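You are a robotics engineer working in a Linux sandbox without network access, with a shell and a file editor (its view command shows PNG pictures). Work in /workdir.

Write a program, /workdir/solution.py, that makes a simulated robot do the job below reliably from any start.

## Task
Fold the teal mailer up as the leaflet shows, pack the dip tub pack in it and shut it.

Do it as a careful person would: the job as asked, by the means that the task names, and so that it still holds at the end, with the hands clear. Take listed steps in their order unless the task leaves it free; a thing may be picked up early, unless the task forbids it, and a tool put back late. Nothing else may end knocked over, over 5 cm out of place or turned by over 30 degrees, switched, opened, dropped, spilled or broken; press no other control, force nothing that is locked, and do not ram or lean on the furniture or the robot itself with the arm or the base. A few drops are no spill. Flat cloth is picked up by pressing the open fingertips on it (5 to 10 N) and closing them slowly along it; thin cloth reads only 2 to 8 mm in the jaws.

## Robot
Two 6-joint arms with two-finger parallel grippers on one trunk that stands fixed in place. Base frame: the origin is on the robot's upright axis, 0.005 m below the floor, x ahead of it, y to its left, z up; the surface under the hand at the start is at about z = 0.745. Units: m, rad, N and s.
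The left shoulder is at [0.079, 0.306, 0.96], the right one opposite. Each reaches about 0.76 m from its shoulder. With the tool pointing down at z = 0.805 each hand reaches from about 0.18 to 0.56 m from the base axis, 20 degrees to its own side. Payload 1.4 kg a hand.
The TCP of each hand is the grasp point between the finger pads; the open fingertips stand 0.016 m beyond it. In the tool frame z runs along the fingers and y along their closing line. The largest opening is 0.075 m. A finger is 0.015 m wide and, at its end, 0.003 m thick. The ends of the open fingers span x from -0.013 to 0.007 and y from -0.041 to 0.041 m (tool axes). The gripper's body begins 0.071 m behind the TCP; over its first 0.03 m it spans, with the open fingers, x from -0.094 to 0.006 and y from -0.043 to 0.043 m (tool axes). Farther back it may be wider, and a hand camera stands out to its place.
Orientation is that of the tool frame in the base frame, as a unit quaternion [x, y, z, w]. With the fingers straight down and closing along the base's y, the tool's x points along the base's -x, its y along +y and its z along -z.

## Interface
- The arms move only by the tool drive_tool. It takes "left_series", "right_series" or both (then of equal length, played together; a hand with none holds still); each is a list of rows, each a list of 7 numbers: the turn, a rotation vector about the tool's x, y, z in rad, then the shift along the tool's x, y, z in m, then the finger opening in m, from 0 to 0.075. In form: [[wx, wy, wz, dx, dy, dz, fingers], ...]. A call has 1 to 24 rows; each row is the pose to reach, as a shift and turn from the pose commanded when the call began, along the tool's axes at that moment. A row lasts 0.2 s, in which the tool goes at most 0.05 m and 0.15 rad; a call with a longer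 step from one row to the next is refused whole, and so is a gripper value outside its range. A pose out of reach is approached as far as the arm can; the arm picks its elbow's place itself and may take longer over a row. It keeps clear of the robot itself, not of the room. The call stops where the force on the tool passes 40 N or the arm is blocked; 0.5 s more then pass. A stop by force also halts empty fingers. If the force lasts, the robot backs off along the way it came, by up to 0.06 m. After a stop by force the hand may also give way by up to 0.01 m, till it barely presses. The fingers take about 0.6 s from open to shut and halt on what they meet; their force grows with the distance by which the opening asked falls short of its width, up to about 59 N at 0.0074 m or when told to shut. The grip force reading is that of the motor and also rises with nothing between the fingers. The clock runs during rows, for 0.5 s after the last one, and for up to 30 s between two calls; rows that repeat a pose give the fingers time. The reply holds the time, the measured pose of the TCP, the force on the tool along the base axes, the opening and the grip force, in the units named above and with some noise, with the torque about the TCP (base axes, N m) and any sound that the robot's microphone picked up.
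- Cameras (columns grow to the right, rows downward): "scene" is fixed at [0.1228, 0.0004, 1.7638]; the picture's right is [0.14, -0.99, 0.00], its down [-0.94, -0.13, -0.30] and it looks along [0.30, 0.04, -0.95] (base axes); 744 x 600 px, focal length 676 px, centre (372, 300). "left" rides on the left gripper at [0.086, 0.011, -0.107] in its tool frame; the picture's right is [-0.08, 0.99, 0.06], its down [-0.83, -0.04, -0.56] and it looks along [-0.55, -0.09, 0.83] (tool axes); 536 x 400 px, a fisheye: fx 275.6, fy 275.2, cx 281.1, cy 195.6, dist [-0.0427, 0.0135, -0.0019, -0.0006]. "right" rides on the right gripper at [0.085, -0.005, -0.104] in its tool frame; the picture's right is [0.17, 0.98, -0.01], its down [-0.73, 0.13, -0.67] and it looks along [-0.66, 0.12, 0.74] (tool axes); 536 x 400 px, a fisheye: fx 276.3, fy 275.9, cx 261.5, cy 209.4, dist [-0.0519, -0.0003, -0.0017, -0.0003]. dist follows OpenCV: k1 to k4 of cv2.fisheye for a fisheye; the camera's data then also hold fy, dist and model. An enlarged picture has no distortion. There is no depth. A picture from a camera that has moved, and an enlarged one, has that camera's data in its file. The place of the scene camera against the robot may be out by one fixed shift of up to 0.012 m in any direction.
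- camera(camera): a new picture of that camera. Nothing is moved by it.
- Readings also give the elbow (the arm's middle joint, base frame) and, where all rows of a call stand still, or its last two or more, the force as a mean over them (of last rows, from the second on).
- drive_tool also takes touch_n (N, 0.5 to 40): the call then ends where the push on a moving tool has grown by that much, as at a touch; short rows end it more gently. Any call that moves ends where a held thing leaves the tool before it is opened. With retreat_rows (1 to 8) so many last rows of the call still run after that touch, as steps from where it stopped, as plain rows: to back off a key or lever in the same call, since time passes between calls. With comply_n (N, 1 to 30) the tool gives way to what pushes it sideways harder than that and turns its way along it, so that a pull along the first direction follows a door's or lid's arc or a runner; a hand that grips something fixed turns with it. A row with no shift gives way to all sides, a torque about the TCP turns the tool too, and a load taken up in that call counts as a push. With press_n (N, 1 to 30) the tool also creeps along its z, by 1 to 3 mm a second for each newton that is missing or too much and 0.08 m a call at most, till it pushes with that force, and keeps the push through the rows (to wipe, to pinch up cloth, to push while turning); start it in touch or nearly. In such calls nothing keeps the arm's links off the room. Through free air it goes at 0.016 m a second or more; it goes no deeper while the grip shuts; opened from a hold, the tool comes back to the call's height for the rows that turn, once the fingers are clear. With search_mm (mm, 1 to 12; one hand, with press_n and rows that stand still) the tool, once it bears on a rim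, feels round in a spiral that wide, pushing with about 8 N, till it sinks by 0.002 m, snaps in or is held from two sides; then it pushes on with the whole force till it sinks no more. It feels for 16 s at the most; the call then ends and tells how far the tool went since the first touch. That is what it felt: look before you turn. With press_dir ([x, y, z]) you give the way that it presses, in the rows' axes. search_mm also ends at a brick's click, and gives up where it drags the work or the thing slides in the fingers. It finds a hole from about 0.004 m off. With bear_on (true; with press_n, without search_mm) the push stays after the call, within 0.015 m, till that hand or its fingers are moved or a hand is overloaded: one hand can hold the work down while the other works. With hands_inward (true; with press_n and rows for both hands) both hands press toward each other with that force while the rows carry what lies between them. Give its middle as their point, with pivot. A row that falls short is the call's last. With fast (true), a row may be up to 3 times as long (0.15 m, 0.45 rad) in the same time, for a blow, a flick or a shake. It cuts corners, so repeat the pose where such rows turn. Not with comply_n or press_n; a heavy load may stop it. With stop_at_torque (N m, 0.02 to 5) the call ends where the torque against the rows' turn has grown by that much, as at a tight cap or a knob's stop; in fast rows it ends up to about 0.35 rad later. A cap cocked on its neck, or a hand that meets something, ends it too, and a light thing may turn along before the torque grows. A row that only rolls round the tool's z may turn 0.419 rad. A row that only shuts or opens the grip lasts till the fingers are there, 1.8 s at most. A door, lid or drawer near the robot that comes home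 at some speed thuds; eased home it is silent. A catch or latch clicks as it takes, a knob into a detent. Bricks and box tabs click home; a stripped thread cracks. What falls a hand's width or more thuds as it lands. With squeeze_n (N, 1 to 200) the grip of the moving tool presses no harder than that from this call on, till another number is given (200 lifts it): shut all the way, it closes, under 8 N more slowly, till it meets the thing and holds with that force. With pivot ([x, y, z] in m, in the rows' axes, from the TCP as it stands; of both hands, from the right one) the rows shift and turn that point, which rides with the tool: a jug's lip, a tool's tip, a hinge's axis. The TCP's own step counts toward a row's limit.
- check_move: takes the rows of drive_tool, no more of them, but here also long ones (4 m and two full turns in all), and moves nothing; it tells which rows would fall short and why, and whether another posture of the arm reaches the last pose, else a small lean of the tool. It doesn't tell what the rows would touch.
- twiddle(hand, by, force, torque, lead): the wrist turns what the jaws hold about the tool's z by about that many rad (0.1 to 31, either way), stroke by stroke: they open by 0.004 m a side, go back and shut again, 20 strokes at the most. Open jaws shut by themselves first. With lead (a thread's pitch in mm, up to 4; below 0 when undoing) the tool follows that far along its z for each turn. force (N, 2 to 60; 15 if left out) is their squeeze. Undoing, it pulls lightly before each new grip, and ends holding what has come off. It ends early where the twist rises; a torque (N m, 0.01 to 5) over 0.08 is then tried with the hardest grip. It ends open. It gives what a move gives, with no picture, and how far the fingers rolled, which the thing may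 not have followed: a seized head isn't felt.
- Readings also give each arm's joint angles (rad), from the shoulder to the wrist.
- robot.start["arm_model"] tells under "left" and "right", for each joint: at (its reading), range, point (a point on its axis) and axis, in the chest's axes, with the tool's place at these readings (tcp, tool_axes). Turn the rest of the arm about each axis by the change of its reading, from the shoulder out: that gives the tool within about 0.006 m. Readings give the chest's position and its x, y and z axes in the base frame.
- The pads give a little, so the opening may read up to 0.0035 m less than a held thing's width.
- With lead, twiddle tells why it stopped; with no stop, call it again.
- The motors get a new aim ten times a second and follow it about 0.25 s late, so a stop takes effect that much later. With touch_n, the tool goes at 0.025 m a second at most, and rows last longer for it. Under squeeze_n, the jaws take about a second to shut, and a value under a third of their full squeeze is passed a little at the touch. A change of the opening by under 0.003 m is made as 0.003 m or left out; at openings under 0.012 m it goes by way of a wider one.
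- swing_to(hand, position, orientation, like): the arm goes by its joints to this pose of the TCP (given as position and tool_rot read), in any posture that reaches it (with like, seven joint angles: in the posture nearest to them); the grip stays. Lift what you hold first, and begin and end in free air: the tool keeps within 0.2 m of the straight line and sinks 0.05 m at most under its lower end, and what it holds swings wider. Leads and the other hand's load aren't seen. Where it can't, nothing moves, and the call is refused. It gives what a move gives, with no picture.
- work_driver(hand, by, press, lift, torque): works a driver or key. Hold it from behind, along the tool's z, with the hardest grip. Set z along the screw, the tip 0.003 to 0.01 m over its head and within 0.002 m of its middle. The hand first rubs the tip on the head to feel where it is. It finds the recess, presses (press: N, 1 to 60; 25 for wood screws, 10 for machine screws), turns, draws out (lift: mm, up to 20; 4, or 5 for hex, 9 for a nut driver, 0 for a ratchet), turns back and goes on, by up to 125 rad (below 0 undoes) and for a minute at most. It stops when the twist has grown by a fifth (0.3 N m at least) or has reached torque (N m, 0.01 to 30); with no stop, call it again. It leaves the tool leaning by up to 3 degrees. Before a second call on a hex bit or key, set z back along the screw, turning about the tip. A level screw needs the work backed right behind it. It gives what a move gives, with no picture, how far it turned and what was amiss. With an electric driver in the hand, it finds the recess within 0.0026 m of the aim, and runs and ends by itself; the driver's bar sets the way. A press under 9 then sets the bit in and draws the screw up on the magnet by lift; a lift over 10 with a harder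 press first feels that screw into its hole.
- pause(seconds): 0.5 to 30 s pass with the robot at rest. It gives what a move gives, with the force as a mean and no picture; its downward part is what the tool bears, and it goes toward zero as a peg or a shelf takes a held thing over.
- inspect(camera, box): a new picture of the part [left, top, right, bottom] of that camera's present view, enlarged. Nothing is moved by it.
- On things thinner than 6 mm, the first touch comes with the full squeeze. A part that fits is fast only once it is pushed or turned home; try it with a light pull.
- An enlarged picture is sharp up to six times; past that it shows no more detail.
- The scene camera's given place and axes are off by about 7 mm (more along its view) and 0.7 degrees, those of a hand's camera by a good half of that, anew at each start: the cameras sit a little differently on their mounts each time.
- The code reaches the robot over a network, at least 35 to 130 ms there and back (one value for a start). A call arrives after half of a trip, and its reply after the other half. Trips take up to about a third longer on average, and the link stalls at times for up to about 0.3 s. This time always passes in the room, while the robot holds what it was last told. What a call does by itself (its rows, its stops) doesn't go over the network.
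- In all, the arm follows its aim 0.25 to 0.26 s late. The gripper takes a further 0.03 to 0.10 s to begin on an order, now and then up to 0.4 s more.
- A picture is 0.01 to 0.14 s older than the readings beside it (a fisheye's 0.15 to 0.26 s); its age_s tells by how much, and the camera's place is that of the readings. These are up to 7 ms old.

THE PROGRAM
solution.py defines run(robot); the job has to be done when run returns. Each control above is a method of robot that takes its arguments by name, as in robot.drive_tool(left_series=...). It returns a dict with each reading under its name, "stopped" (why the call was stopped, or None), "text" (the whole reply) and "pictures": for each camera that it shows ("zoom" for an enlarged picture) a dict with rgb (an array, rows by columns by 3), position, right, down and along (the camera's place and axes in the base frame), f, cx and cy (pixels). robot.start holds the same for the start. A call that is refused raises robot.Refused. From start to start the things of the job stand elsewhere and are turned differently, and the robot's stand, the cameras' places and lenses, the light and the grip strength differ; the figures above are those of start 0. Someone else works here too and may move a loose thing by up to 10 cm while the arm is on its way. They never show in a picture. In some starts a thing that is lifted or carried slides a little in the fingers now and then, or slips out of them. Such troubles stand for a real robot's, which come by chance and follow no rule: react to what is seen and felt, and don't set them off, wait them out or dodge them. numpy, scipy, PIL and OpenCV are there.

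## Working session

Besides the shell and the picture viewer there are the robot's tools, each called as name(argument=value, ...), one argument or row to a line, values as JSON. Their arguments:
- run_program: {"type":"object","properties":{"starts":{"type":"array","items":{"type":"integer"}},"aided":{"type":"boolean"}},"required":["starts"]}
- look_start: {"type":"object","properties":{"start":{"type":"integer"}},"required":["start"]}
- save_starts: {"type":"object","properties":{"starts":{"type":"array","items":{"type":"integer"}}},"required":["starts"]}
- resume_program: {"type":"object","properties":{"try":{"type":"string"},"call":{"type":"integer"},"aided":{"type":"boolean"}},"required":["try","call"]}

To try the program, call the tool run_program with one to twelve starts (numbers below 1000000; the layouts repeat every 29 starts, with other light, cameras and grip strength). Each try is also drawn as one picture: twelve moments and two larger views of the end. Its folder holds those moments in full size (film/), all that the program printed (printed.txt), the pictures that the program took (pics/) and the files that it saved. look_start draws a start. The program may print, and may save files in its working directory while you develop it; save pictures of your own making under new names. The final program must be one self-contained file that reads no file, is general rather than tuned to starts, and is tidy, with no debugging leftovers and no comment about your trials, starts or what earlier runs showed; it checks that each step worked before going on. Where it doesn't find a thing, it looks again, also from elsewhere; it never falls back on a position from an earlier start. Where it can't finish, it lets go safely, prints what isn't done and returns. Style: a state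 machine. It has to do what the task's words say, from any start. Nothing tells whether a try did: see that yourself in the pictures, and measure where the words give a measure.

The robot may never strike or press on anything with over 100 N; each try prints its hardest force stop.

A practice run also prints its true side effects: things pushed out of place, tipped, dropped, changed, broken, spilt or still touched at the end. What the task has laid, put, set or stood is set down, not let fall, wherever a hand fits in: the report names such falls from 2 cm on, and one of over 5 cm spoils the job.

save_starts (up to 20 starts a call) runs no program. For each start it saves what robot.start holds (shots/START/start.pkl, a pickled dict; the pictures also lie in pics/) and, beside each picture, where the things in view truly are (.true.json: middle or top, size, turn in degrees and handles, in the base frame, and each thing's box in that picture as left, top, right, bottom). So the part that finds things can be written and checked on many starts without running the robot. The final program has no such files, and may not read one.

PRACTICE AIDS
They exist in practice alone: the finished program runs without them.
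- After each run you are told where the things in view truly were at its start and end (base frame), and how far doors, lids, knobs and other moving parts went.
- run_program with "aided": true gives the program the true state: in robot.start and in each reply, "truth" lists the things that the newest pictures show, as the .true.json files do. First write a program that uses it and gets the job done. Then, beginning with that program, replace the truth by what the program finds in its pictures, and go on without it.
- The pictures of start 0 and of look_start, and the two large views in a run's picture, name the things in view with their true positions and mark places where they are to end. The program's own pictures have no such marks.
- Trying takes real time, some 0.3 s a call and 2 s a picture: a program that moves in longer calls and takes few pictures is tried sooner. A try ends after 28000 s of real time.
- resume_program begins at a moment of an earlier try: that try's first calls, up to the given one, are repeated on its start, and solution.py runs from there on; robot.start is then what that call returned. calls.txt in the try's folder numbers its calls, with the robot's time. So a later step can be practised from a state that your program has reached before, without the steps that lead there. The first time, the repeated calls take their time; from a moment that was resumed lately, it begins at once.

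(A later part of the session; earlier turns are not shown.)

View /workdir/view/a.jpg

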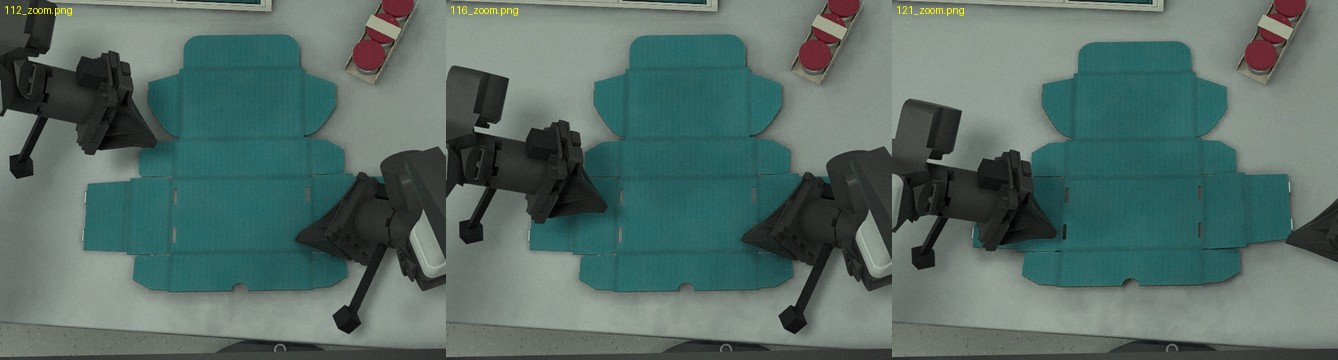

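```bash
cd /workdir && ls -la . dev runs | head -120
```

```text
.:
total 92
drwxr-xr-x  9 agent agent  4096 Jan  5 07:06 .
drwxr-xr-x 22 root  root   4096 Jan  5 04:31 ..
drwxr-xr-x  2 agent agent  4096 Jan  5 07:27 dev
drwxr-xr-x  3 agent agent  4096 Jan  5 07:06 old
drwxr-xr-x  2 agent agent  4096 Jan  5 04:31 pics
drwxr-xr-x 43 agent agent  4096 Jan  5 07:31 runs
drwxr-xr-x 31 agent agent  4096 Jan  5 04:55 shots
-rw-r--r--  1 agent agent 48639 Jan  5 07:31 solution.py
drwxr-xr-x  3 agent agent  4096 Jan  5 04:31 start0
drwxr-xr-x  2 agent agent  4096 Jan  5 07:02 view

dev:
total 156
drwxr-xr-x 2 agent agent  4096 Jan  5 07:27 .
drwxr-xr-x 9 agent agent  4096 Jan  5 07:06 ..
-rw-r--r-- 1 agent agent   517 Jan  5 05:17 base.py
-rw-r--r-- 1 agent agent  1398 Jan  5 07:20 dry.py
-rw-r--r-- 1 agent agent  1038 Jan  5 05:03 e1.py
-rw-r--r-- 1 agent agent   203 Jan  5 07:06 e10.py
-rw-r--r-- 1 agent agent  1376 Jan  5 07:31 e11.py
-rw-r--r-- 1 agent agent  1007 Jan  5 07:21 e12.py
-rw-r--r-- 1 agent agent  1427 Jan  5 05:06 e2.py
-rw-r--r-- 1 agent agent   888 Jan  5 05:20 e3.py
-rw-r--r-- 1 agent agent  1184 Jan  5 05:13 e4.py
-rw-r--r-- 1 agent agent  1684 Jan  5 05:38 e5.py
-rw-r--r-- 1 agent agent   877 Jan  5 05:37 e6.py
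-rw-r--r-- 1 agent agent  1416 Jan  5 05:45 e7.py
-rw-r--r-- 1 agent agent  1061 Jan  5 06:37 e8.py
-rw-r--r-- 1 agent agent  2782 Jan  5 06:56 e9.py
-rw-r--r-- 1 agent agent 12264 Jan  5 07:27 exp.py
-rw-r--r-- 1 agent agent  3479 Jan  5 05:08 flatfit.py
-rw-r--r-- 1 agent agent  3623 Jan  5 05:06 kin.py
-rw-r--r-- 1 agent agent 22713 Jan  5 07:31 lib.py
-rw-r--r-- 1 agent agent   318 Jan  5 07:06 mk.sh
-rw-r--r-- 1 agent agent  2830 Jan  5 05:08 model.py
-rw-r--r-- 1 agent agent   662 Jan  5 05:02 mont.py
-rw-r--r-- 1 agent agent   894 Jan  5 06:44 ortho.py
-rw-r--r-- 1 agent agent   619 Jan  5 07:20 reach.py
-rw-r--r-- 1 agent agent  2806 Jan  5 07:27 steps.py
-rw-r--r-- 1 agent agent  1803 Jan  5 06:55 t1.py
-rw-r--r-- 1 agent agent  2109 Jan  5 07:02 t2.py
-rw-r--r-- 1 agent agent  1537 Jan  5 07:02 t3.py
-rw-r--r-- 1 agent agent  1856 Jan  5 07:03 t4.py
-rw-r--r-- 1 agent agent   568 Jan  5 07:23 t5.py
-rw-r--r-- 1 agent agent  2379 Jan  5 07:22 t6.py

runs:
total 172
drwxr-xr-x 43 agent agent 4096 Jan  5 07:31 .
drwxr-xr-x  9 agent agent 4096 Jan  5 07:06 ..
drwxr-xr-x  4 agent agent 4096 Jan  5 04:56 003_start0
drwxr-xr-x  4 agent agent 4096 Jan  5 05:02 004_start3
drwxr-xr-x  4 agent agent 4096 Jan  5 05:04 005_start1
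drwxr-xr-x  4 agent agent 4096 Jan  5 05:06 006_start1
drwxr-xr-x  4 agent agent 4096 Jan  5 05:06 006_start23
drwxr-xr-x  4 agent agent 4096 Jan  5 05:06 006_start3
drwxr-xr-x  4 agent agent 4096 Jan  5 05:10 007_start1
drwxr-xr-x  4 agent agent 4096 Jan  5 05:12 008_start1
drwxr-xr-x  4 agent agent 4096 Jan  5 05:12 008_start34
drwxr-xr-x  4 agent agent 4096 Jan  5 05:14 009_start1
drwxr-xr-x  4 agent agent 4096 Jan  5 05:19 010_start1
drwxr-xr-x  4 agent agent 4096 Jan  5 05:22 011_start1
drwxr-xr-x  4 agent agent 4096 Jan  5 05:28 012_start1
drwxr-xr-x  4 agent agent 4096 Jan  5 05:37 013_start1
drwxr-xr-x  4 agent agent 4096 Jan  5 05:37 014_start1
drwxr-xr-x  4 agent agent 4096 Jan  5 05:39 015_start1
drwxr-xr-x  4 agent agent 4096 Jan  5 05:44 016_start1
drwxr-xr-x  4 agent agent 4096 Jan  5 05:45 017_start1
drwxr-xr-x  4 agent agent 4096 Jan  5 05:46 018_start1
drwxr-xr-x  4 agent agent 4096 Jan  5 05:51 019_start1
drwxr-xr-x  4 agent agent 4096 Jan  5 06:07 020_start1
drwxr-xr-x  4 agent agent 4096 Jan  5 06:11 021_start1
drwxr-xr-x  4 agent agent 4096 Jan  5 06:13 022_start1
drwxr-xr-x  4 agent agent 4096 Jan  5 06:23 023_start1
drwxr-xr-x  4 agent agent 4096 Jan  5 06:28 024_start1
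drwxr-xr-x  4 agent agent 4096 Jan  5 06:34 025_start1
drwxr-xr-x  3 agent agent 4096 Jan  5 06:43 026_start1
drwxr-xr-x  4 agent agent 4096 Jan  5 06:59 027_start1
drwxr-xr-x  4 agent agent 4096 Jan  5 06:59 027_start11
drwxr-xr-x  4 agent agent 4096 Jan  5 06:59 027_start24
drwxr-xr-x  4 agent agent 4096 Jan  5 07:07 028_start1
drwxr-xr-x  4 agent agent 4096 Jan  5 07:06 028_start11
drwxr-xr-x  4 agent agent 4096 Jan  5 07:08 028_start24
drwxr-xr-x  4 agent agent 4096 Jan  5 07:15 029_start1
drwxr-xr-x  4 agent agent 4096 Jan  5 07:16 030_start1
drwxr-xr-x  4 agent agent 4096 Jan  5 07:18 031_start1
drwxr-xr-x  4 agent agent 4096 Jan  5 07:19 032_start1
drwxr-xr-x  4 agent agent 4096 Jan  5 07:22 033_start1
drwxr-xr-x  4 agent agent 4096 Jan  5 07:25 034_start1
drwxr-xr-x  4 agent agent 4096 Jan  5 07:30 035_start1
drwxr-xr-x  4 agent agent 4096 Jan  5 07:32 036_start1
```

```bash
cd /workdir && cat dev/base.py dev/kin.py dev/model.py dev/mk.sh
```

```text
import pickle
import numpy as np
import cv2
from scipy.spatial.transform import Rotation as Rot
np.set_printoptions(precision=4, suppress=True, linewidth=200)
SIDES = ('left', 'right')

def unit(v):
    v = np.asarray(v, float)
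    return v / np.linalg.norm(v)

def rotv(v):
    return Rot.from_rotvec(v).as_matrix()

def logR(R):
    return Rot.from_matrix(R).as_rotvec()

def tool_frame(z, x):
    z = unit(z)
    x = unit(np.asarray(x, float) - z * np.dot(x, z))
    return np.column_stack([x, np.cross(z, x), z])

def skew(a):
    return np.array([[0, -a[2], a[1]], [a[2], 0, -a[0]], [-a[1], a[0], 0]])

class Kin:
    """Kinematics of one arm, in the base frame."""
    USED = [0, 1, 3, 4, 5, 6]
    def __init__(self, start, side):
        m = start['arm_model'][side]
        C, c = np.array(start['chest axes']).T, np.array(start['chest position'])
        self.q0 = np.array(m['at'])[self.USED]
        self.lo, self.hi = np.array(m['range'])[self.USED].T
        self.pts = np.array(m['point'])[self.USED] @ C.T + c
        self.axes = np.array([unit(C @ m['axis'][i]) for i in self.USED])
        self.K = [skew(a) for a in self.axes]
        self.K2 = [k @ k for k in self.K]
        self.tcp = C @ m['tcp'] + c
        self.R0 = Rot.from_matrix(C @ np.array(m['tool_axes']).T).as_matrix()
    def frames(self, q):
        R, t, pts, axes = np.eye(3), np.zeros(3), np.zeros((6, 3)), np.zeros((6, 3))
        for i in range(6):
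            pts[i], axes[i] = R @ self.pts[i] + t, R @ self.axes[i]
            d = q[i] - self.q0[i]
            R = R @ (np.eye(3) + np.sin(d) * self.K[i] + (1 - np.cos(d)) * self.K2[i])
            t = pts[i] - R @ self.pts[i]
        return R @ self.tcp + t, R @ self.R0, pts, axes
    def fk(self, q):
        return self.frames(q)[:2]
    def jac(self, q):
        p, R, pts, axes = self.frames(q)
        return p, R, np.vstack([np.cross(axes, p - pts).T, axes.T])
    def ik(self, p, R, q, margin=0.03):
        q = np.array(q, float)
        for _ in range(40):
            pc, Rc, J = self.jac(q)
            e = np.r_[p - pc, 0.2 * logR(R @ Rc.T)]
            if np.linalg.norm(e) < 2e-5:
                break
            J[3:] *= 0.2
            dq = J.T @ np.linalg.solve(J @ J.T + 1e-5 * np.eye(6), e)
            q = np.clip(q + dq * min(1, 0.4 / np.abs(dq).max()), self.lo + margin, self.hi - margin)
        return q, np.linalg.norm(e)

class Cam:
    def __init__(self, pic):
        self.rgb = pic.get('rgb')
        self.p = np.array(pic['position'], float)
        self.R = Rot.from_matrix(np.column_stack([pic['right'], pic['down'], pic['along']])).as_matrix()
        self.f = np.array([pic['f'], pic.get('fy', pic['f'])], float)
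        self.c = np.array([pic['cx'], pic['cy']], float) - 0.5
        self.k = np.array(pic['dist'], float) if pic.get('model') == 'fisheye' else None
    def local_project(self, X):
        if self.k is None:
            return X[..., :2] / np.maximum(X[..., 2:], 1e-3) * self.f + self.c
        r = np.hypot(X[..., 0], X[..., 1]) + 1e-12
        th = np.arctan2(r, X[..., 2])
        t2 = np.minimum(th, 1.4) ** 2
        d = th * (1 + t2 * (self.k[0] + t2 * (self.k[1] + t2 * (self.k[2] + t2 * self.k[3]))))
        return X[..., :2] * (d / r)[..., None] * self.f + self.c
    def project(self, P):
        return self.local_project((np.asarray(P, float) - self.p) @ self.R)
    def local_rays(self, uv):
        m = (np.asarray(uv, float) - self.c) / self.f
        if self.k is None:
            v = np.concatenate([m, np.ones_like(m[..., :1])], -1)
            return v / np.linalg.norm(v, axis=-1, keepdims=True)
        d = np.linalg.norm(m, axis=-1) + 1e-12
        th = d.copy()
        for _ in range(12):
            t2 = np.minimum(th, 1.4) ** 2
            th = d / (1 + t2 * (self.k[0] + t2 * (self.k[1] + t2 * (self.k[2] + t2 * self.k[3]))))
        return np.concatenate([m * (np.sin(th) / d)[..., None], np.cos(th)[..., None]], -1)
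    def rays(self, uv):
        return self.local_rays(uv) @ self.R.T
    def on_plane(self, uv, z):
        d = self.rays(uv)
        return self.p + d * ((z - self.p[2]) / d[..., 2])[..., None]

CARD = 0.003
RIM = 0.0066

def panels(L, W, H):
    """name -> (parent, hinge point, hinge axis, outline), in the flat blank's axes (u right, v to the lid)."""
    a, b = L / 2, W / 2
    ear, lid, wing, flap = b - 0.0045, W - 0.003, H - 0.0097, H - 0.006
    e, l, t, top = a - 0.003, a - 0.0107, a - 0.0157, b + H
    r = 0.42 * flap
    arc = [(t - r + r * np.cos(x), top + lid + flap - r + r * np.sin(x)) for x in np.radians([0, 22.5, 45, 67.5, 90])]
    notch = [(0.011 * np.cos(x), -top + 0.011 * np.sin(x)) for x in np.radians([180, 135, 90, 45, 0])]
    P = {'floor': (None, None, None, [(-a, -b), (a, -b), (a, b), (-a, b)]),
         'front': ('floor', (0, -b), (-1, 0), [(-e, -top), *notch, (e, -top), (e, -b), (-e, -b)]),
         'back': ('floor', (0, b), (1, 0), [(-e, b), (e, b), (e, top), (-e, top)]),
         'lid': ('back', (0, top), (1, 0), [(-l, top), (l, top), (l, top + lid), (-l, top + lid)]),
         'flap': ('lid', (0, top + lid), (1, 0), [(-t, top + lid), (t, top + lid), *arc, *[(-x, y) for x, y in arc[::-1]]])}
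    for side, s in (('left', -1), ('right', 1)):
        def add(name, parent, at, outline, flip=1):
            pts = [(s * x, flip * y) for x, y in outline]
            P[side + ' ' + name] = (parent, (s * at, 0), (0, -s), pts if s * flip > 0 else pts[::-1])
        shape = [(e, b + 0.003), (e + ear - 0.004, b + 0.003), (e + ear, b + 0.007), (e + ear, b + 0.705 * H), (e + ear / 2, top - 0.0035), (e, top - 0.0015)]
        add('front ear', 'front', e, shape, -1)
        add('back ear', 'back', e, shape)
        add('outer', 'floor', a, [(a, -b - 0.0013), (a + H, -b - 0.0013), (a + H, b + 0.0013), (a, b + 0.0013)])
        i, end = a + H + RIM, a + 2 * H + RIM - 0.0012
        add('rim', side + ' outer', a + H, [(a + H, -b + 0.0027), (i, -b + 0.003), (i, b - 0.003), (a + H, b - 0.0027)])
        add('inner', side + ' rim', i, [(i, -b + 0.003), (end, -b + 0.0058), (end, b - 0.0058), (i, b - 0.003)])
        add('wing', 'lid', l, [(l, top + 0.0025), (l + 0.15 * wing, top + 0.0035), (l + 0.45 * wing, top + 0.11 * lid), (l + 0.7 * wing, top + 0.23 * lid),
                               (l + wing, top + 0.445 * lid), (l + wing, top + lid - 0.0245), (l, top + lid - 0.007)])
    return P

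def panel_frames(P, angles):
    F = {}
    for name, (parent, at, axis, _) in P.items():
        if parent is None:
            F[name] = (np.eye(3), np.zeros(3))
            continue
        R0, t0 = F[parent]
        at = np.array([*at, 0.0])
        ang = np.radians(angles.get(name, 0.0))
        K = skew([*axis, 0.0])
        R = R0 @ (np.eye(3) + np.sin(ang) * K + (1 - np.cos(ang)) * K @ K)
        F[name] = (R, R0 @ at + t0 - R @ at)
    return F

def tealness(rgb):
    x = rgb.astype(np.float32)
    gb = (x[..., 1] + x[..., 2]) / 2
    return (gb - x[..., 0]) / (gb + 12)
cd /workdir; cat dev/base.py dev/kin.py dev/model.py dev/flatfit.py dev/exp.py > dev/lib.py; cat dev/lib.py dev/steps.py dev/$1.py > solution.py
python3 -c "
import ast,sys
open('solution.py','a').write('\nSTATE = '+(repr(open('$2','rb').read()) if '$2' else 'None')+'\n')
ast.parse(open('solution.py').read())"; date
```

```bash
cd /workdir && cat dev/exp.py dev/steps.py dev/e11.py dev/dry.py dev/reach.py
```

```text
MOCK = False
TIP = np.array([0.0, 0, 0.016])
KP = np.array([80, 80, 80, 10, 10, 10.])
BIAS = np.array([0, -2.5, -2.5, 0, -1, -1.5]) / 1000
def band(q):
    return np.array([5, 11 + 16 * max(0, np.sin(q[1])), 12, 12, 13, 10]) / 1000
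SHORT = {'front wall':'F','back wall':'B','lid':'lid','tuck flap':'flap','left outer wall':'Lo','left wall top':'Lt','left inner wall':'Li','left front ear':'Lfe','left back ear':'Lbe','left lid wing':'Lw',
 'right outer wall':'Ro','right wall top':'Rt','right inner wall':'Ri','right front ear':'Rfe','right back ear':'Rbe','right lid wing':'Rw'}
KNOWN = {0.192: ((.192,.1025,.0538), {'left':[-13,-12,16,-7,-17,26],'right':[13,-8,14,-23,24,-31]}),
         0.207: ((.207,.115,.0583), {'left':[-10,13,-16,25,8,18],'right':[4,16,-21,29,22,-47]}),
         0.202: ((.202,.110,.0648), {'left':[-18,22,-21,32,2,14],'right':[5,23,-35,51,60,23]})}
def sph(az, el):
    """direction for the right hand: az from inward (-u) toward +v, el below the horizontal"""
    az, el = np.radians([az, el])
    return np.array([-np.cos(az) * np.cos(el), np.sin(az) * np.cos(el), -np.sin(el)])
def aim(az, el, roll=0):
    return tool_frame(sph(az, el), np.cos(np.radians(roll)) * sph(az - 90, 0) + np.sin(np.radians(roll)) * sph(az, el - 90))
def ru(d): return rotv([np.radians(d),0,0])
def rv(d): return rotv([0,np.radians(d),0])
def rw(d): return rotv([0,0,np.radians(d)])
def fmt(v, n=1):
    return '[' + ' '.join(f'{x:.{n}f}' for x in v) + ']'
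def P(tip=None, R=None, g=None, F=(0, 0, 0), at=(0, 0, 0)):
    return None if tip is None else np.array(tip, float) - (0 if R is None else R @ np.array(at)), R, g, np.array(F, float)

HULL = np.array([[-.094,.02,-.044],[-.094,-.02,-.044],[.105,.018,-.1],[.105,-.018,-.1],[.105,0,-.135],[-.094,.045,-.1],[-.094,-.045,-.1],[.006,.045,-.071],[.006,-.045,-.071],[.006,.045,-.1],[.006,-.045,-.1]])
def clearance(kin, q, table):
    p, R, pts, _ = kin.frames(q)
    X = np.vstack([p + HULL @ R.T, pts[3:], p + R @ [-.044, 0, -.17]]); r = np.r_[np.zeros(len(HULL)), .035, .035, .035, .035]
    Y = X.copy(); Y[2:5] = p + R @ [.088, 0, -.108]
    shelf = np.hypot(np.maximum(Y[:, 0] - .158, 0), np.maximum(np.abs(Y[:, 2] - .817) - .025, 0)) - r * .6
    return (X[:, 2] - r - table).min(), shelf.min(), np.minimum(q - kin.lo, kin.hi - q).min()

class Arm:
    def __init__(self, side, r, start, off):
        self.side, self.kin, self.off = side, Kin(start, side), np.array(off) / 1000
        self.read(r)
        self.scale = np.ones(6)
        self.sync(self.q, .075)
    def sync(self, qc, g):
        self.qc = qc.copy(); self.cmd = self.kin.fk(self.qc); self.way = np.sign(qc - self.q)
        self.goal = [*self.true(), g, np.zeros(3)]
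    def read(self, r):
        self.q = np.array(r[self.side + '_joint angles'])[Kin.USED]
    def true(self):
        p, R = self.kin.fk(self.q + self.off)
        return p + R @ TIP, R
    def force(self):
        J = self.kin.jac(self.q)[2][:3]
        w = 1 / (KP * band(self.q))
        return np.linalg.lstsq(J.T * w[:, None], KP * (self.qc - self.q - BIAS - self.way * self.scale * band(self.q)) * w, rcond=None)[0]
    def solve(self, p, R, q):
        qn, e = self.kin.ik(p - R @ TIP, R, q + self.off, 0.03)
        if e > 0.001:
            raise RuntimeError(f'unreachable {self.side} {p} {qn}')
        return qn - self.off
    def commands(self, path):
        q, out = self.q, []
        for qn, g, F in path:
            push = self.kin.jac(qn)[2][:3].T @ F / KP
            dq = qn - q
            moves = (np.abs(dq) > 0.002) | (dq * self.way > 0)
            self.way = np.where(moves, np.sign(dq), self.way)
            q = np.where(moves, qn, q)
            out.append((np.clip(qn + BIAS + self.way * self.scale * band(q) + push, self.kin.lo + 0.01, self.kin.hi - 0.01), g))
        return out

class Ex:
    def __init__(self, robot, state):
        self.robot, self.r, self.log, self.calls = robot, robot.start, [], 0
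        if state:
            d, arms = pickle.loads(state); self.__dict__.update(d)
        else:
            self.start = {k: self.r[k] for k in ('arm_model', 'chest axes', 'chest position')}
            self.known = {}; self.see()
            self.dims, self.offs = KNOWN[self.known['teal mailer']['size'][0]]
            self.frame()
        self.arm = {s: Arm(s, self.r, self.start, self.offs[s]) for s in SIDES}
        if state:
            for s in SIDES: self.arm[s].__dict__.update(arms[s])
        self.data = []
    def call(self, name, **kw):
        self.calls += 1
        return getattr(self.robot, name)(**kw)
    def see(self):
        self.known.update({t['name'].replace('teal mailer ', ''): t for t in self.r.get('truth') or []})
    def ang(self, short):
        return next((t['now'] for n, t in self.known.items() if SHORT.get(n) == short), 0)
    def frame(self):
        T = self.known; m = T['teal mailer']
        self.c, self.Rm = np.array(m['centre']), rotv([0, 0, np.radians(m['yaw'])])
    def M(self, s):
        return self.Rm @ np.diag([1 if s == 'right' else -1, 1, 1])
    def world(self, s, w):
        M = self.M(s); tip, R, g, F = w
        return [None if tip is None else self.c + M @ tip / 1000, None if R is None else tool_frame(M @ R[:, 2], M @ R[:, 0]), None if g is None else g / 1000, M @ F]
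    def tip(self, s):
        return self.M(s).T @ (self.arm[s].true()[0] - self.c) * 1000
    def go(self, step=30, joint=False, settle=0, **goals):
        cmds = {}
        for s, ws in goals.items():
            arm = self.arm[s]; cur = arm.goal; path = []; q = arm.q
            for w in (ws if isinstance(ws, list) else [ws]):
                w = self.world(s, w); w = [cur[i] if w[i] is None else w[i] for i in range(4)]
                r = logR(cur[1].T @ w[1])
                n = int(max(1, np.ceil(np.linalg.norm(w[0] - cur[0]) * 1000 / step), np.ceil(np.linalg.norm(r) / 0.1), np.ceil(np.linalg.norm(w[3] - cur[3]) / 2.5)))
                if joint:
                    q0, q1 = q, arm.solve(w[0], w[1], np.array([.6, .8, 1.3, .8, 1.57, 0]))
                    n = int(np.ceil(max(np.abs(q1 - q0)[:3].sum() / .07, np.abs(q1 - q0).sum() / .13))) + 1
                for t in np.arange(1, n + 1) / n:
                    q = q0 + (q1 - q0) * t if joint else arm.solve(cur[0] + (w[0] - cur[0]) * t, cur[1] @ rotv(r * t), q)
                    path.append((q, cur[2] + (w[2] - cur[2]) * t, cur[3] + (w[3] - cur[3]) * t))
                cur = w
            c = np.array([clearance(arm.kin, x[0] + arm.off, self.c[2] - .0015) for x in path]).min(0)
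            if c[0] < .012 or c[1] < .03 or c[2] < .1:
                import inspect; print(f'  WARN {s} table {c[0]*1000:.0f} shelf {c[1]*1000:.0f} joint {c[2]:.2f}', fmt(path[-1][0]), inspect.stack()[1].code_context[0].strip()[:70] if MOCK else '')
            raw = arm.commands(path); arm.goal = cur; cmds[s] = []; last = arm.qc
            for qc, g in raw:
                (p0, R0), (p1, R1) = arm.kin.fk(last), arm.kin.fk(qc)
                n = int(np.ceil(max(np.linalg.norm(p1 - p0) / .048, np.linalg.norm(logR(R0.T @ R1)) / .145, .1)))
                cmds[s] += [(last + (qc - last) * (i + 1) / n, g) for i in range(n)]; last = qc
        n = max(map(len, cmds.values())) + 1
        cmds = {s: v + [v[-1]] * (n - len(v)) for s, v in cmds.items()}
        for i in range(0, n, 24):
            a = {}
            for s, v in cmds.items():
                arm = self.arm[s]; p0, R0 = arm.cmd; rows = []
                for q, g in v[i:i + 24]:
                    p, R = arm.cmd = arm.kin.fk(q); arm.qc = q
                    rows.append([*map(float, logR(R0.T @ R)), *map(float, R0.T @ (p - p0)), float(np.clip(g, 0, 0.075))])
                a[s + '_series'] = rows
            chk = self.call('check_move', **a)
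            if 'short' in chk['text']:
                raise RuntimeError('CHECK ' + chk['text'][:30] + chk['text'][chk['text'].find('('):][:90] + f' of {n}')
            self.took(self.call('drive_tool', **a, **self.__dict__.pop('extra', {})))
        for s in goals: self.data.append((s, self.arm[s].qc, self.arm[s].q, self.arm[s].way, self.arm[s].goal[3]))
        for _ in range(settle):
            bad = {s: P() for s in goals if np.linalg.norm(self.arm[s].true()[0] - self.arm[s].goal[0]) > 0.001}
            if bad: self.go(**bad)
    def took(self, r):
        self.r = r; self.see()
        for arm in self.arm.values(): arm.read(r)
        for k, v in r.items():
            if not k.startswith(('left', 'right', 'chest')) and k not in ('stopped', 'text', 'clock', 'truth', 'pictures'): print('  >>', k, v)
        if r['stopped']:
            raise RuntimeError('STOP ' + r['stopped'])
    def park(self):
        for s, g in zip(SIDES, (1, -1)):
            arm = self.arm[s]; p, R = np.array([.2, g * .5, .98]), tool_frame([0, 0, -1], [-.6, -g, 0])
            self.took(self.call('swing_to', hand=s, position=list(map(float, p)), orientation=list(map(float, Rot.from_matrix(R).as_quat()))))
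            arm.sync(arm.kin.ik(p, R, arm.q)[0], .075)
    def anchor(self, s):
        a = self.arm[s]; a.goal[0] = a.true()[0]
        return self.tip(s)
    def wait(self, s):
        self.took(self.call('pause', seconds=s))
    def st(self, tag='', sides='lr', names=None):
        T = self.known; m = T['teal mailer']
        out = f"{tag} "
        for s in SIDES:
            if s[0] not in sides: continue
            a = self.arm[s]; M = self.M(s)
            out += f"{s[0]}{fmt(self.tip(s), 0)} e{fmt(M.T @ (a.true()[0] - a.goal[0]) * 1000, 0)} F{fmt(M.T @ a.force(), 0)} "
        out += f"m{fmt(self.Rm.T @ (np.array(m['centre']) - self.c) * 1000, 0)}{m['yaw']:.0f}" + (f"/{m['tilt']} " if m['tilt'] else ' ')
        last = self.__dict__.setdefault('shown', {})
        for n in sorted(T):
            if 'now' in T[n] and (abs(T[n]['now'] - last.get(n, 0)) > 1.5 or SHORT.get(n) in (names or '').split()):
                last[n] = T[n]['now']; out += f"{SHORT.get(n, n)}={T[n]['now']:.0f} "
        print(out.replace('-0 ', '0 ').replace('-0]', '0]'))
    def pic(self, cam, box=None, tag=''):
        r = self.call('camera', camera=cam) if box is None else self.call('inspect', camera=cam, box=[int(b) for b in box])
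        pic = r['pictures'][cam if box is None else 'zoom']
        self.r['truth'] = r.get('truth'); self.see()
        self.log.append(dict(tag=tag, cam=cam, pic=pic, truth=dict(self.known), r={k: v for k, v in self.r.items() if k not in ('pictures', 'text', 'truth')}))
        return Cam(pic)
    def zoom(self, rad=0.2, at=(0, 0.03, 0.03)):
        if not hasattr(self, 'scene'):
            self.pic('scene'); self.scene = {k: v for k, v in self.log.pop()['pic'].items() if k != 'rgb'}
        scene = Cam(self.scene)
        uv = scene.project(self.c + self.Rm @ at); d = rad * scene.f[0] / np.linalg.norm(self.c - scene.p)
        self.pic('scene', np.r_[np.maximum(uv - [d, d * .8], 0), np.minimum(uv + [d, d * .8], [744, 600])])
    def close_up(self, cam, at, rad=30):
        if cam not in self.__dict__.setdefault('mounts', {}):
            c = self.pic(cam); p, R = self.arm[cam].kin.fk(self.arm[cam].q); self.mounts[cam] = ({k: v for k, v in self.log.pop()['pic'].items() if k != 'rgb'}, p, R)
        pic, p0, R0 = self.mounts[cam]; p, R = self.arm[cam].true()
        uv = Cam(pic).project(p0 + R0 @ (R.T @ (self.arm[at].true()[0] - p) + TIP))
        self.pic(cam, np.r_[np.maximum(uv - [rad, rad * .8], 0), np.minimum(uv + [rad, rad * .8], [536, 400])])
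    def mark(self, name):
        d = {k: v for k, v in self.__dict__.items() if k not in ('robot', 'r', 'log', 'arm', 'data')}
        pickle.dump((d, {s: {k: v for k, v in a.__dict__.items() if k != 'kin'} for s, a in self.arm.items()}), open(f'mark_{name}.pkl', 'wb'))
        print('MARK', name, self.calls, f"t={self.r['clock']:.0f}")

def run(robot):
    import traceback
    b = Ex(robot, STATE)
    try:
        main(b, b.dims[0] * 500, b.dims[1] * 500, b.dims[2] * 1000)
    except Exception as e:
        tb = [f for f in traceback.extract_tb(e.__traceback__) if f.name not in ('go', 'took', 'solve', 'call') and 'solution' in f.filename]
        print('ERR', repr(e)[:200], tb[-1].name, tb[-1].line[:90]); b.st('err')
    pickle.dump((b.log, b.data), open('log.pkl', 'wb'))

def drag(b, x, y=0.0, yaw=-90, v=25):
    for it in range(2):
        b.frame()
        if np.hypot(*(b.c[:2]-[x,y]))<.012 and abs(b.known['teal mailer']['yaw']-yaw)<4: break
        R = aim(15,62,-50); u=60
        b.go(joint=True, **{s:P([u,v,90],R,0) for s in SIDES})
        b.go(**{s:[P([u,v,8]),P([u,v,3],F=[0,0,-1]),P(F=[0,0,-4])] for s in SIDES})
        c0,R0=b.c,b.Rm
        b.c=np.array([x,y,b.c[2]]); b.Rm=rw(yaw); d=unit(b.c-c0)
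        b.go(step=8,**{s:P([u,v,3],R,F=[0,0,-4]+2*b.M(s).T@d) for s in SIDES})
        b.go(**{s:[P(),P([u,v,90])] for s in SIDES})
    b.frame()

def hold(b, s, u, v, R, f=10):
    b.go(**{s:[P([u,v,70],R,0),P([u,v,10])]})
    b.go(step=3,**{s:P([u,v,2],F=[0,0,-1])}); b.anchor(s); b.go(**{s:P(F=[0,0,-f])})

def unhold(b, s, to):
    p=b.anchor(s); b.go(**{s:[P(),P(p+[5,0,30])]+to})

def lift_strip(b, s, a, w, H, h=26):
    end=a+2*H+5.4
    go=lambda ws,**k: b.go(**k,**{s:ws})
    go([P([end+15,0,50],aim(0,86),0),P([end+6,0,5])])
    go([P([end+5,0,-2.5],F=[0,0,-1]),P([end-3,0,-2.5],F=[-1.5,0,-1])],step=3)
    b.anchor(s); go(P(F=[-3,0,-.5])); p=b.anchor(s); b.st('push',s[0])
    A=lambda z,f: P(p+[-z*z/150,0,z],F=[-f,0,0])
    go([A(z,3) for z in np.linspace(0,h,6)[1:]],step=3); b.wait(4); b.st('up',s[0])
    go([A(z,2.5) for z in np.linspace(h,5,5)[1:]]+[A(5,0),P(p+[10,0,5])],step=3); b.st('rel',s[0],'Ri Rt Ro')
    return p

def pinch_strip(b, s, a, w, H, p, sig=35, lam=10):
    go=lambda ws,**k: b.go(**k,**{s:ws})
    g=16; R=lambda t: rv(-t)@aim(lam,0); low=lambda t: np.array([0,g/2*np.sign(-R(t)[2,1]),0])
    r0=p[0]-2-a
    go([P(p+[8,0,25],R(33),g,at=low(30)),P(p+[5,0,6],R(33),at=low(30))])
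    go([P(p+[4,0,1],R(33),at=low(30),F=[0,0,-1]),P(p+[-14,0,1],R(33),at=low(30),F=[-1.5,0,-1])],step=3); b.st('scoop',s[0],'Ri Rt Ro'); b.pic(s)
    def A(t,r,f=0): return P([a,0,0]+rv(-t)@[r,0,-2],R(max(t,33)),at=low(30),F=rv(-t)@[-f,0,.5])
    go([A(t,r0-12) for t in (8,16,24,sig)],step=5); b.st('arc',s[0])
    go(A(sig,r0-74,1),step=5); b.st('in',s[0]); b.pic(s)
    tip=[a,0,0]+rv(-sig)@[r0-74,0,0]
    go([P(tip,g=0)]*4); b.st('pinch',s[0]); print(b.r[s+'_grip_width'])
    B=lambda t: ([a,0,0]+rv(-t)@[r0-74,0,0],R(t))
    go([P(*B(t)) for t in (45,55)])
    return B(55)

def rock(b, s, tip, R, pivot, axis, beta, f, shift=0):
    pivot=np.array(pivot,float)
    def A(t,k):
        Q=rotv(np.radians(t)*np.array(axis)); return P(pivot+Q@(tip-pivot)+[0,shift*k,0],Q@R,F=[0,0,-f*min(1,t/10)])
    b.go(step=10,**{s:[A(t,min(1,t/20)) for t in np.linspace(0,beta,8)[1:]]}); b.wait(4); b.st('rock',s[0]); b.zoom(.3)
    b.go(step=10,**{s:[A(t,min(1,t/20)) for t in np.linspace(beta,0,8)[1:]]}); b.st('back',s[0])

def arcpt(pivot, axis, p0, t):
    return np.array(pivot,float)+rotv(np.radians(t)*np.array(axis,float))@np.array(p0,float)
def main(b, a, w, H):
    lam=10
    G=lambda t,r=38: (np.array([a,0,0])+rv(-t)@[r,0,0],rv(-t)@aim(lam,0))
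    b.go(right=[P(*G(45)),P(*G(35)),P(g=20),P(),P(),P(*G(35,135))]); b.st('rel','','Ro'); b.frame()
    for t in (1,10):
        b.go(right=[P([a+35,0,70],aim(0,60),0),P([a+35,0,28])])
        b.go(step=6,right=[P([a+40,0,12],F=[0,0,-1]),P([a+42,0,2],F=[0,0,-4])]); b.wait(t); b.st('flat','r','Ro')
        b.go(step=6,right=[P([a+40,0,12]),P([a+35,0,40])]); b.st('rel','','Ro')
    b.frame(); b.mark('free')
    hold(b,'right',a-25,-28,aim(25,40,10),13); b.st('hold')
    B=lambda t,u=a-8: arcpt([u,w,0],[1,0,0],[0,H+55,-6],t)
    RB=lambda t: aim(np.interp(t,[0,60],[15,-5]),33,np.interp(t,[20,70],[0,-60]))
    b.go(left=[P([a+70,w+H+58,60],RB(0),0),P([a+55,w+H+58,6])])
    b.go(step=8,left=P([a+8,w+H+55,6])); b.st('under','l')
    b.go(step=10,left=[P(B(t,a),RB(t)) for t in (15,25,35,45)]); b.st('45','l')
    b.go(step=10,left=[P(B(t),RB(t)) for t in (55,65,75,85)]); b.st('85','l'); b.zoom(.3)
    b.go(step=10,left=[P(B(t),RB(t)) for t in (95,105,115,128)]); b.st('128'); b.zoom(.3)
    unhold(b,'right',[P([a+100,-60,70])]); b.st('unheld','l')
    b.go(step=10,left=[P(B(t),RB(t)) for t in (135,148)]); b.st('148','l'); b.zoom(.3); b.wait(8)
    b.go(step=15,left=[P(B(t),RB(t)) for t in (135,120,105,90,72)]+[P(B(72,a+70))]); b.st('rel',''); b.mark('back')
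"""python3 dev/dry.py start [x0 y0 yaw]: kinematic dry run of solution.py"""
import sys,json,glob,pickle,os,numpy as np
sys.path.insert(0,'/workdir'); import solution as S
S.MOCK=True
n=int(sys.argv[1]); start=pickle.load(open(f'/workdir/shots/{n}/start.pkl','rb'))
start['truth']=json.load(open(glob.glob(f'/workdir/shots/{n}/pics/*scene*.true.json')[0]))['things'] if not S.STATE else None
if len(sys.argv)>2:
    m=start['truth'][0]; m['centre'][:2]=map(float,sys.argv[2:4]); m['yaw']=float(sys.argv[4])
class Fake: pass
robot=Fake(); robot.start=start
def call(self,name,**kw):
    r=dict(start,text='',stopped=None,truth=None); r={k:v for k,v in r.items() if k not in('arm_model',)}
    if name=='swing_to':
        a=self.arm[kw['hand']]; a.qc=a.kin.ik(np.array(kw['position']),S.Rot.from_quat(kw['orientation']).as_matrix(),np.array([0,.3,1.6,1,1.57,0]))[0]; a.way=a.way*0
    for s,a in self.arm.items():
        q=a.qc-S.BIAS-a.way*S.band(a.qc)-a.kin.jac(a.qc)[2][:3].T@a.goal[3]/S.KP
        r[s+'_joint angles']=np.insert(q,2,0)
    return r
S.Ex.call=call
for f in ('pic','zoom','close_up','mark','st'): setattr(S.Ex,f,lambda *a,**k:None)
b=S.Ex(robot,S.STATE)
import traceback
try: S.main(b,b.dims[0]*500,b.dims[1]*500,b.dims[2]*1000); print('dry ok')
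except RuntimeError as e: print(e,[f.line[:100] for f in traceback.extract_tb(e.__traceback__) if f.name not in ('go','solve')][-1])
import sys; sys.path.insert(0,'/workdir/dev')
from lib import *
K=Kin(pickle.load(open('/workdir/shots/0/start.pkl','rb')),'right')
def ok(x0,y0,yaw,tip,R,q=None,why=False):
    Rm=rw(yaw); p=np.array([x0,y0,.74])+Rm@np.array(tip)/1000; R=Rm@R
    q,e=K.ik(p-R@TIP,R,np.array([.4,.8,1.7,.4,1.2,0]) if q is None else q)
    c=clearance(K,q,.7385)
    bad='r' if e>.001 else 't' if c[0]<.012 else 's' if c[1]<.03 else 'j' if c[2]<.1 else ''
    return bad,q
def run_len(x0,y0,yaw,poses):
    q=None
    for i,(tip,R) in enumerate(poses):
        bad,q=ok(x0,y0,yaw,tip,R,q)
        if bad: return i,bad
    return i+1,''
```

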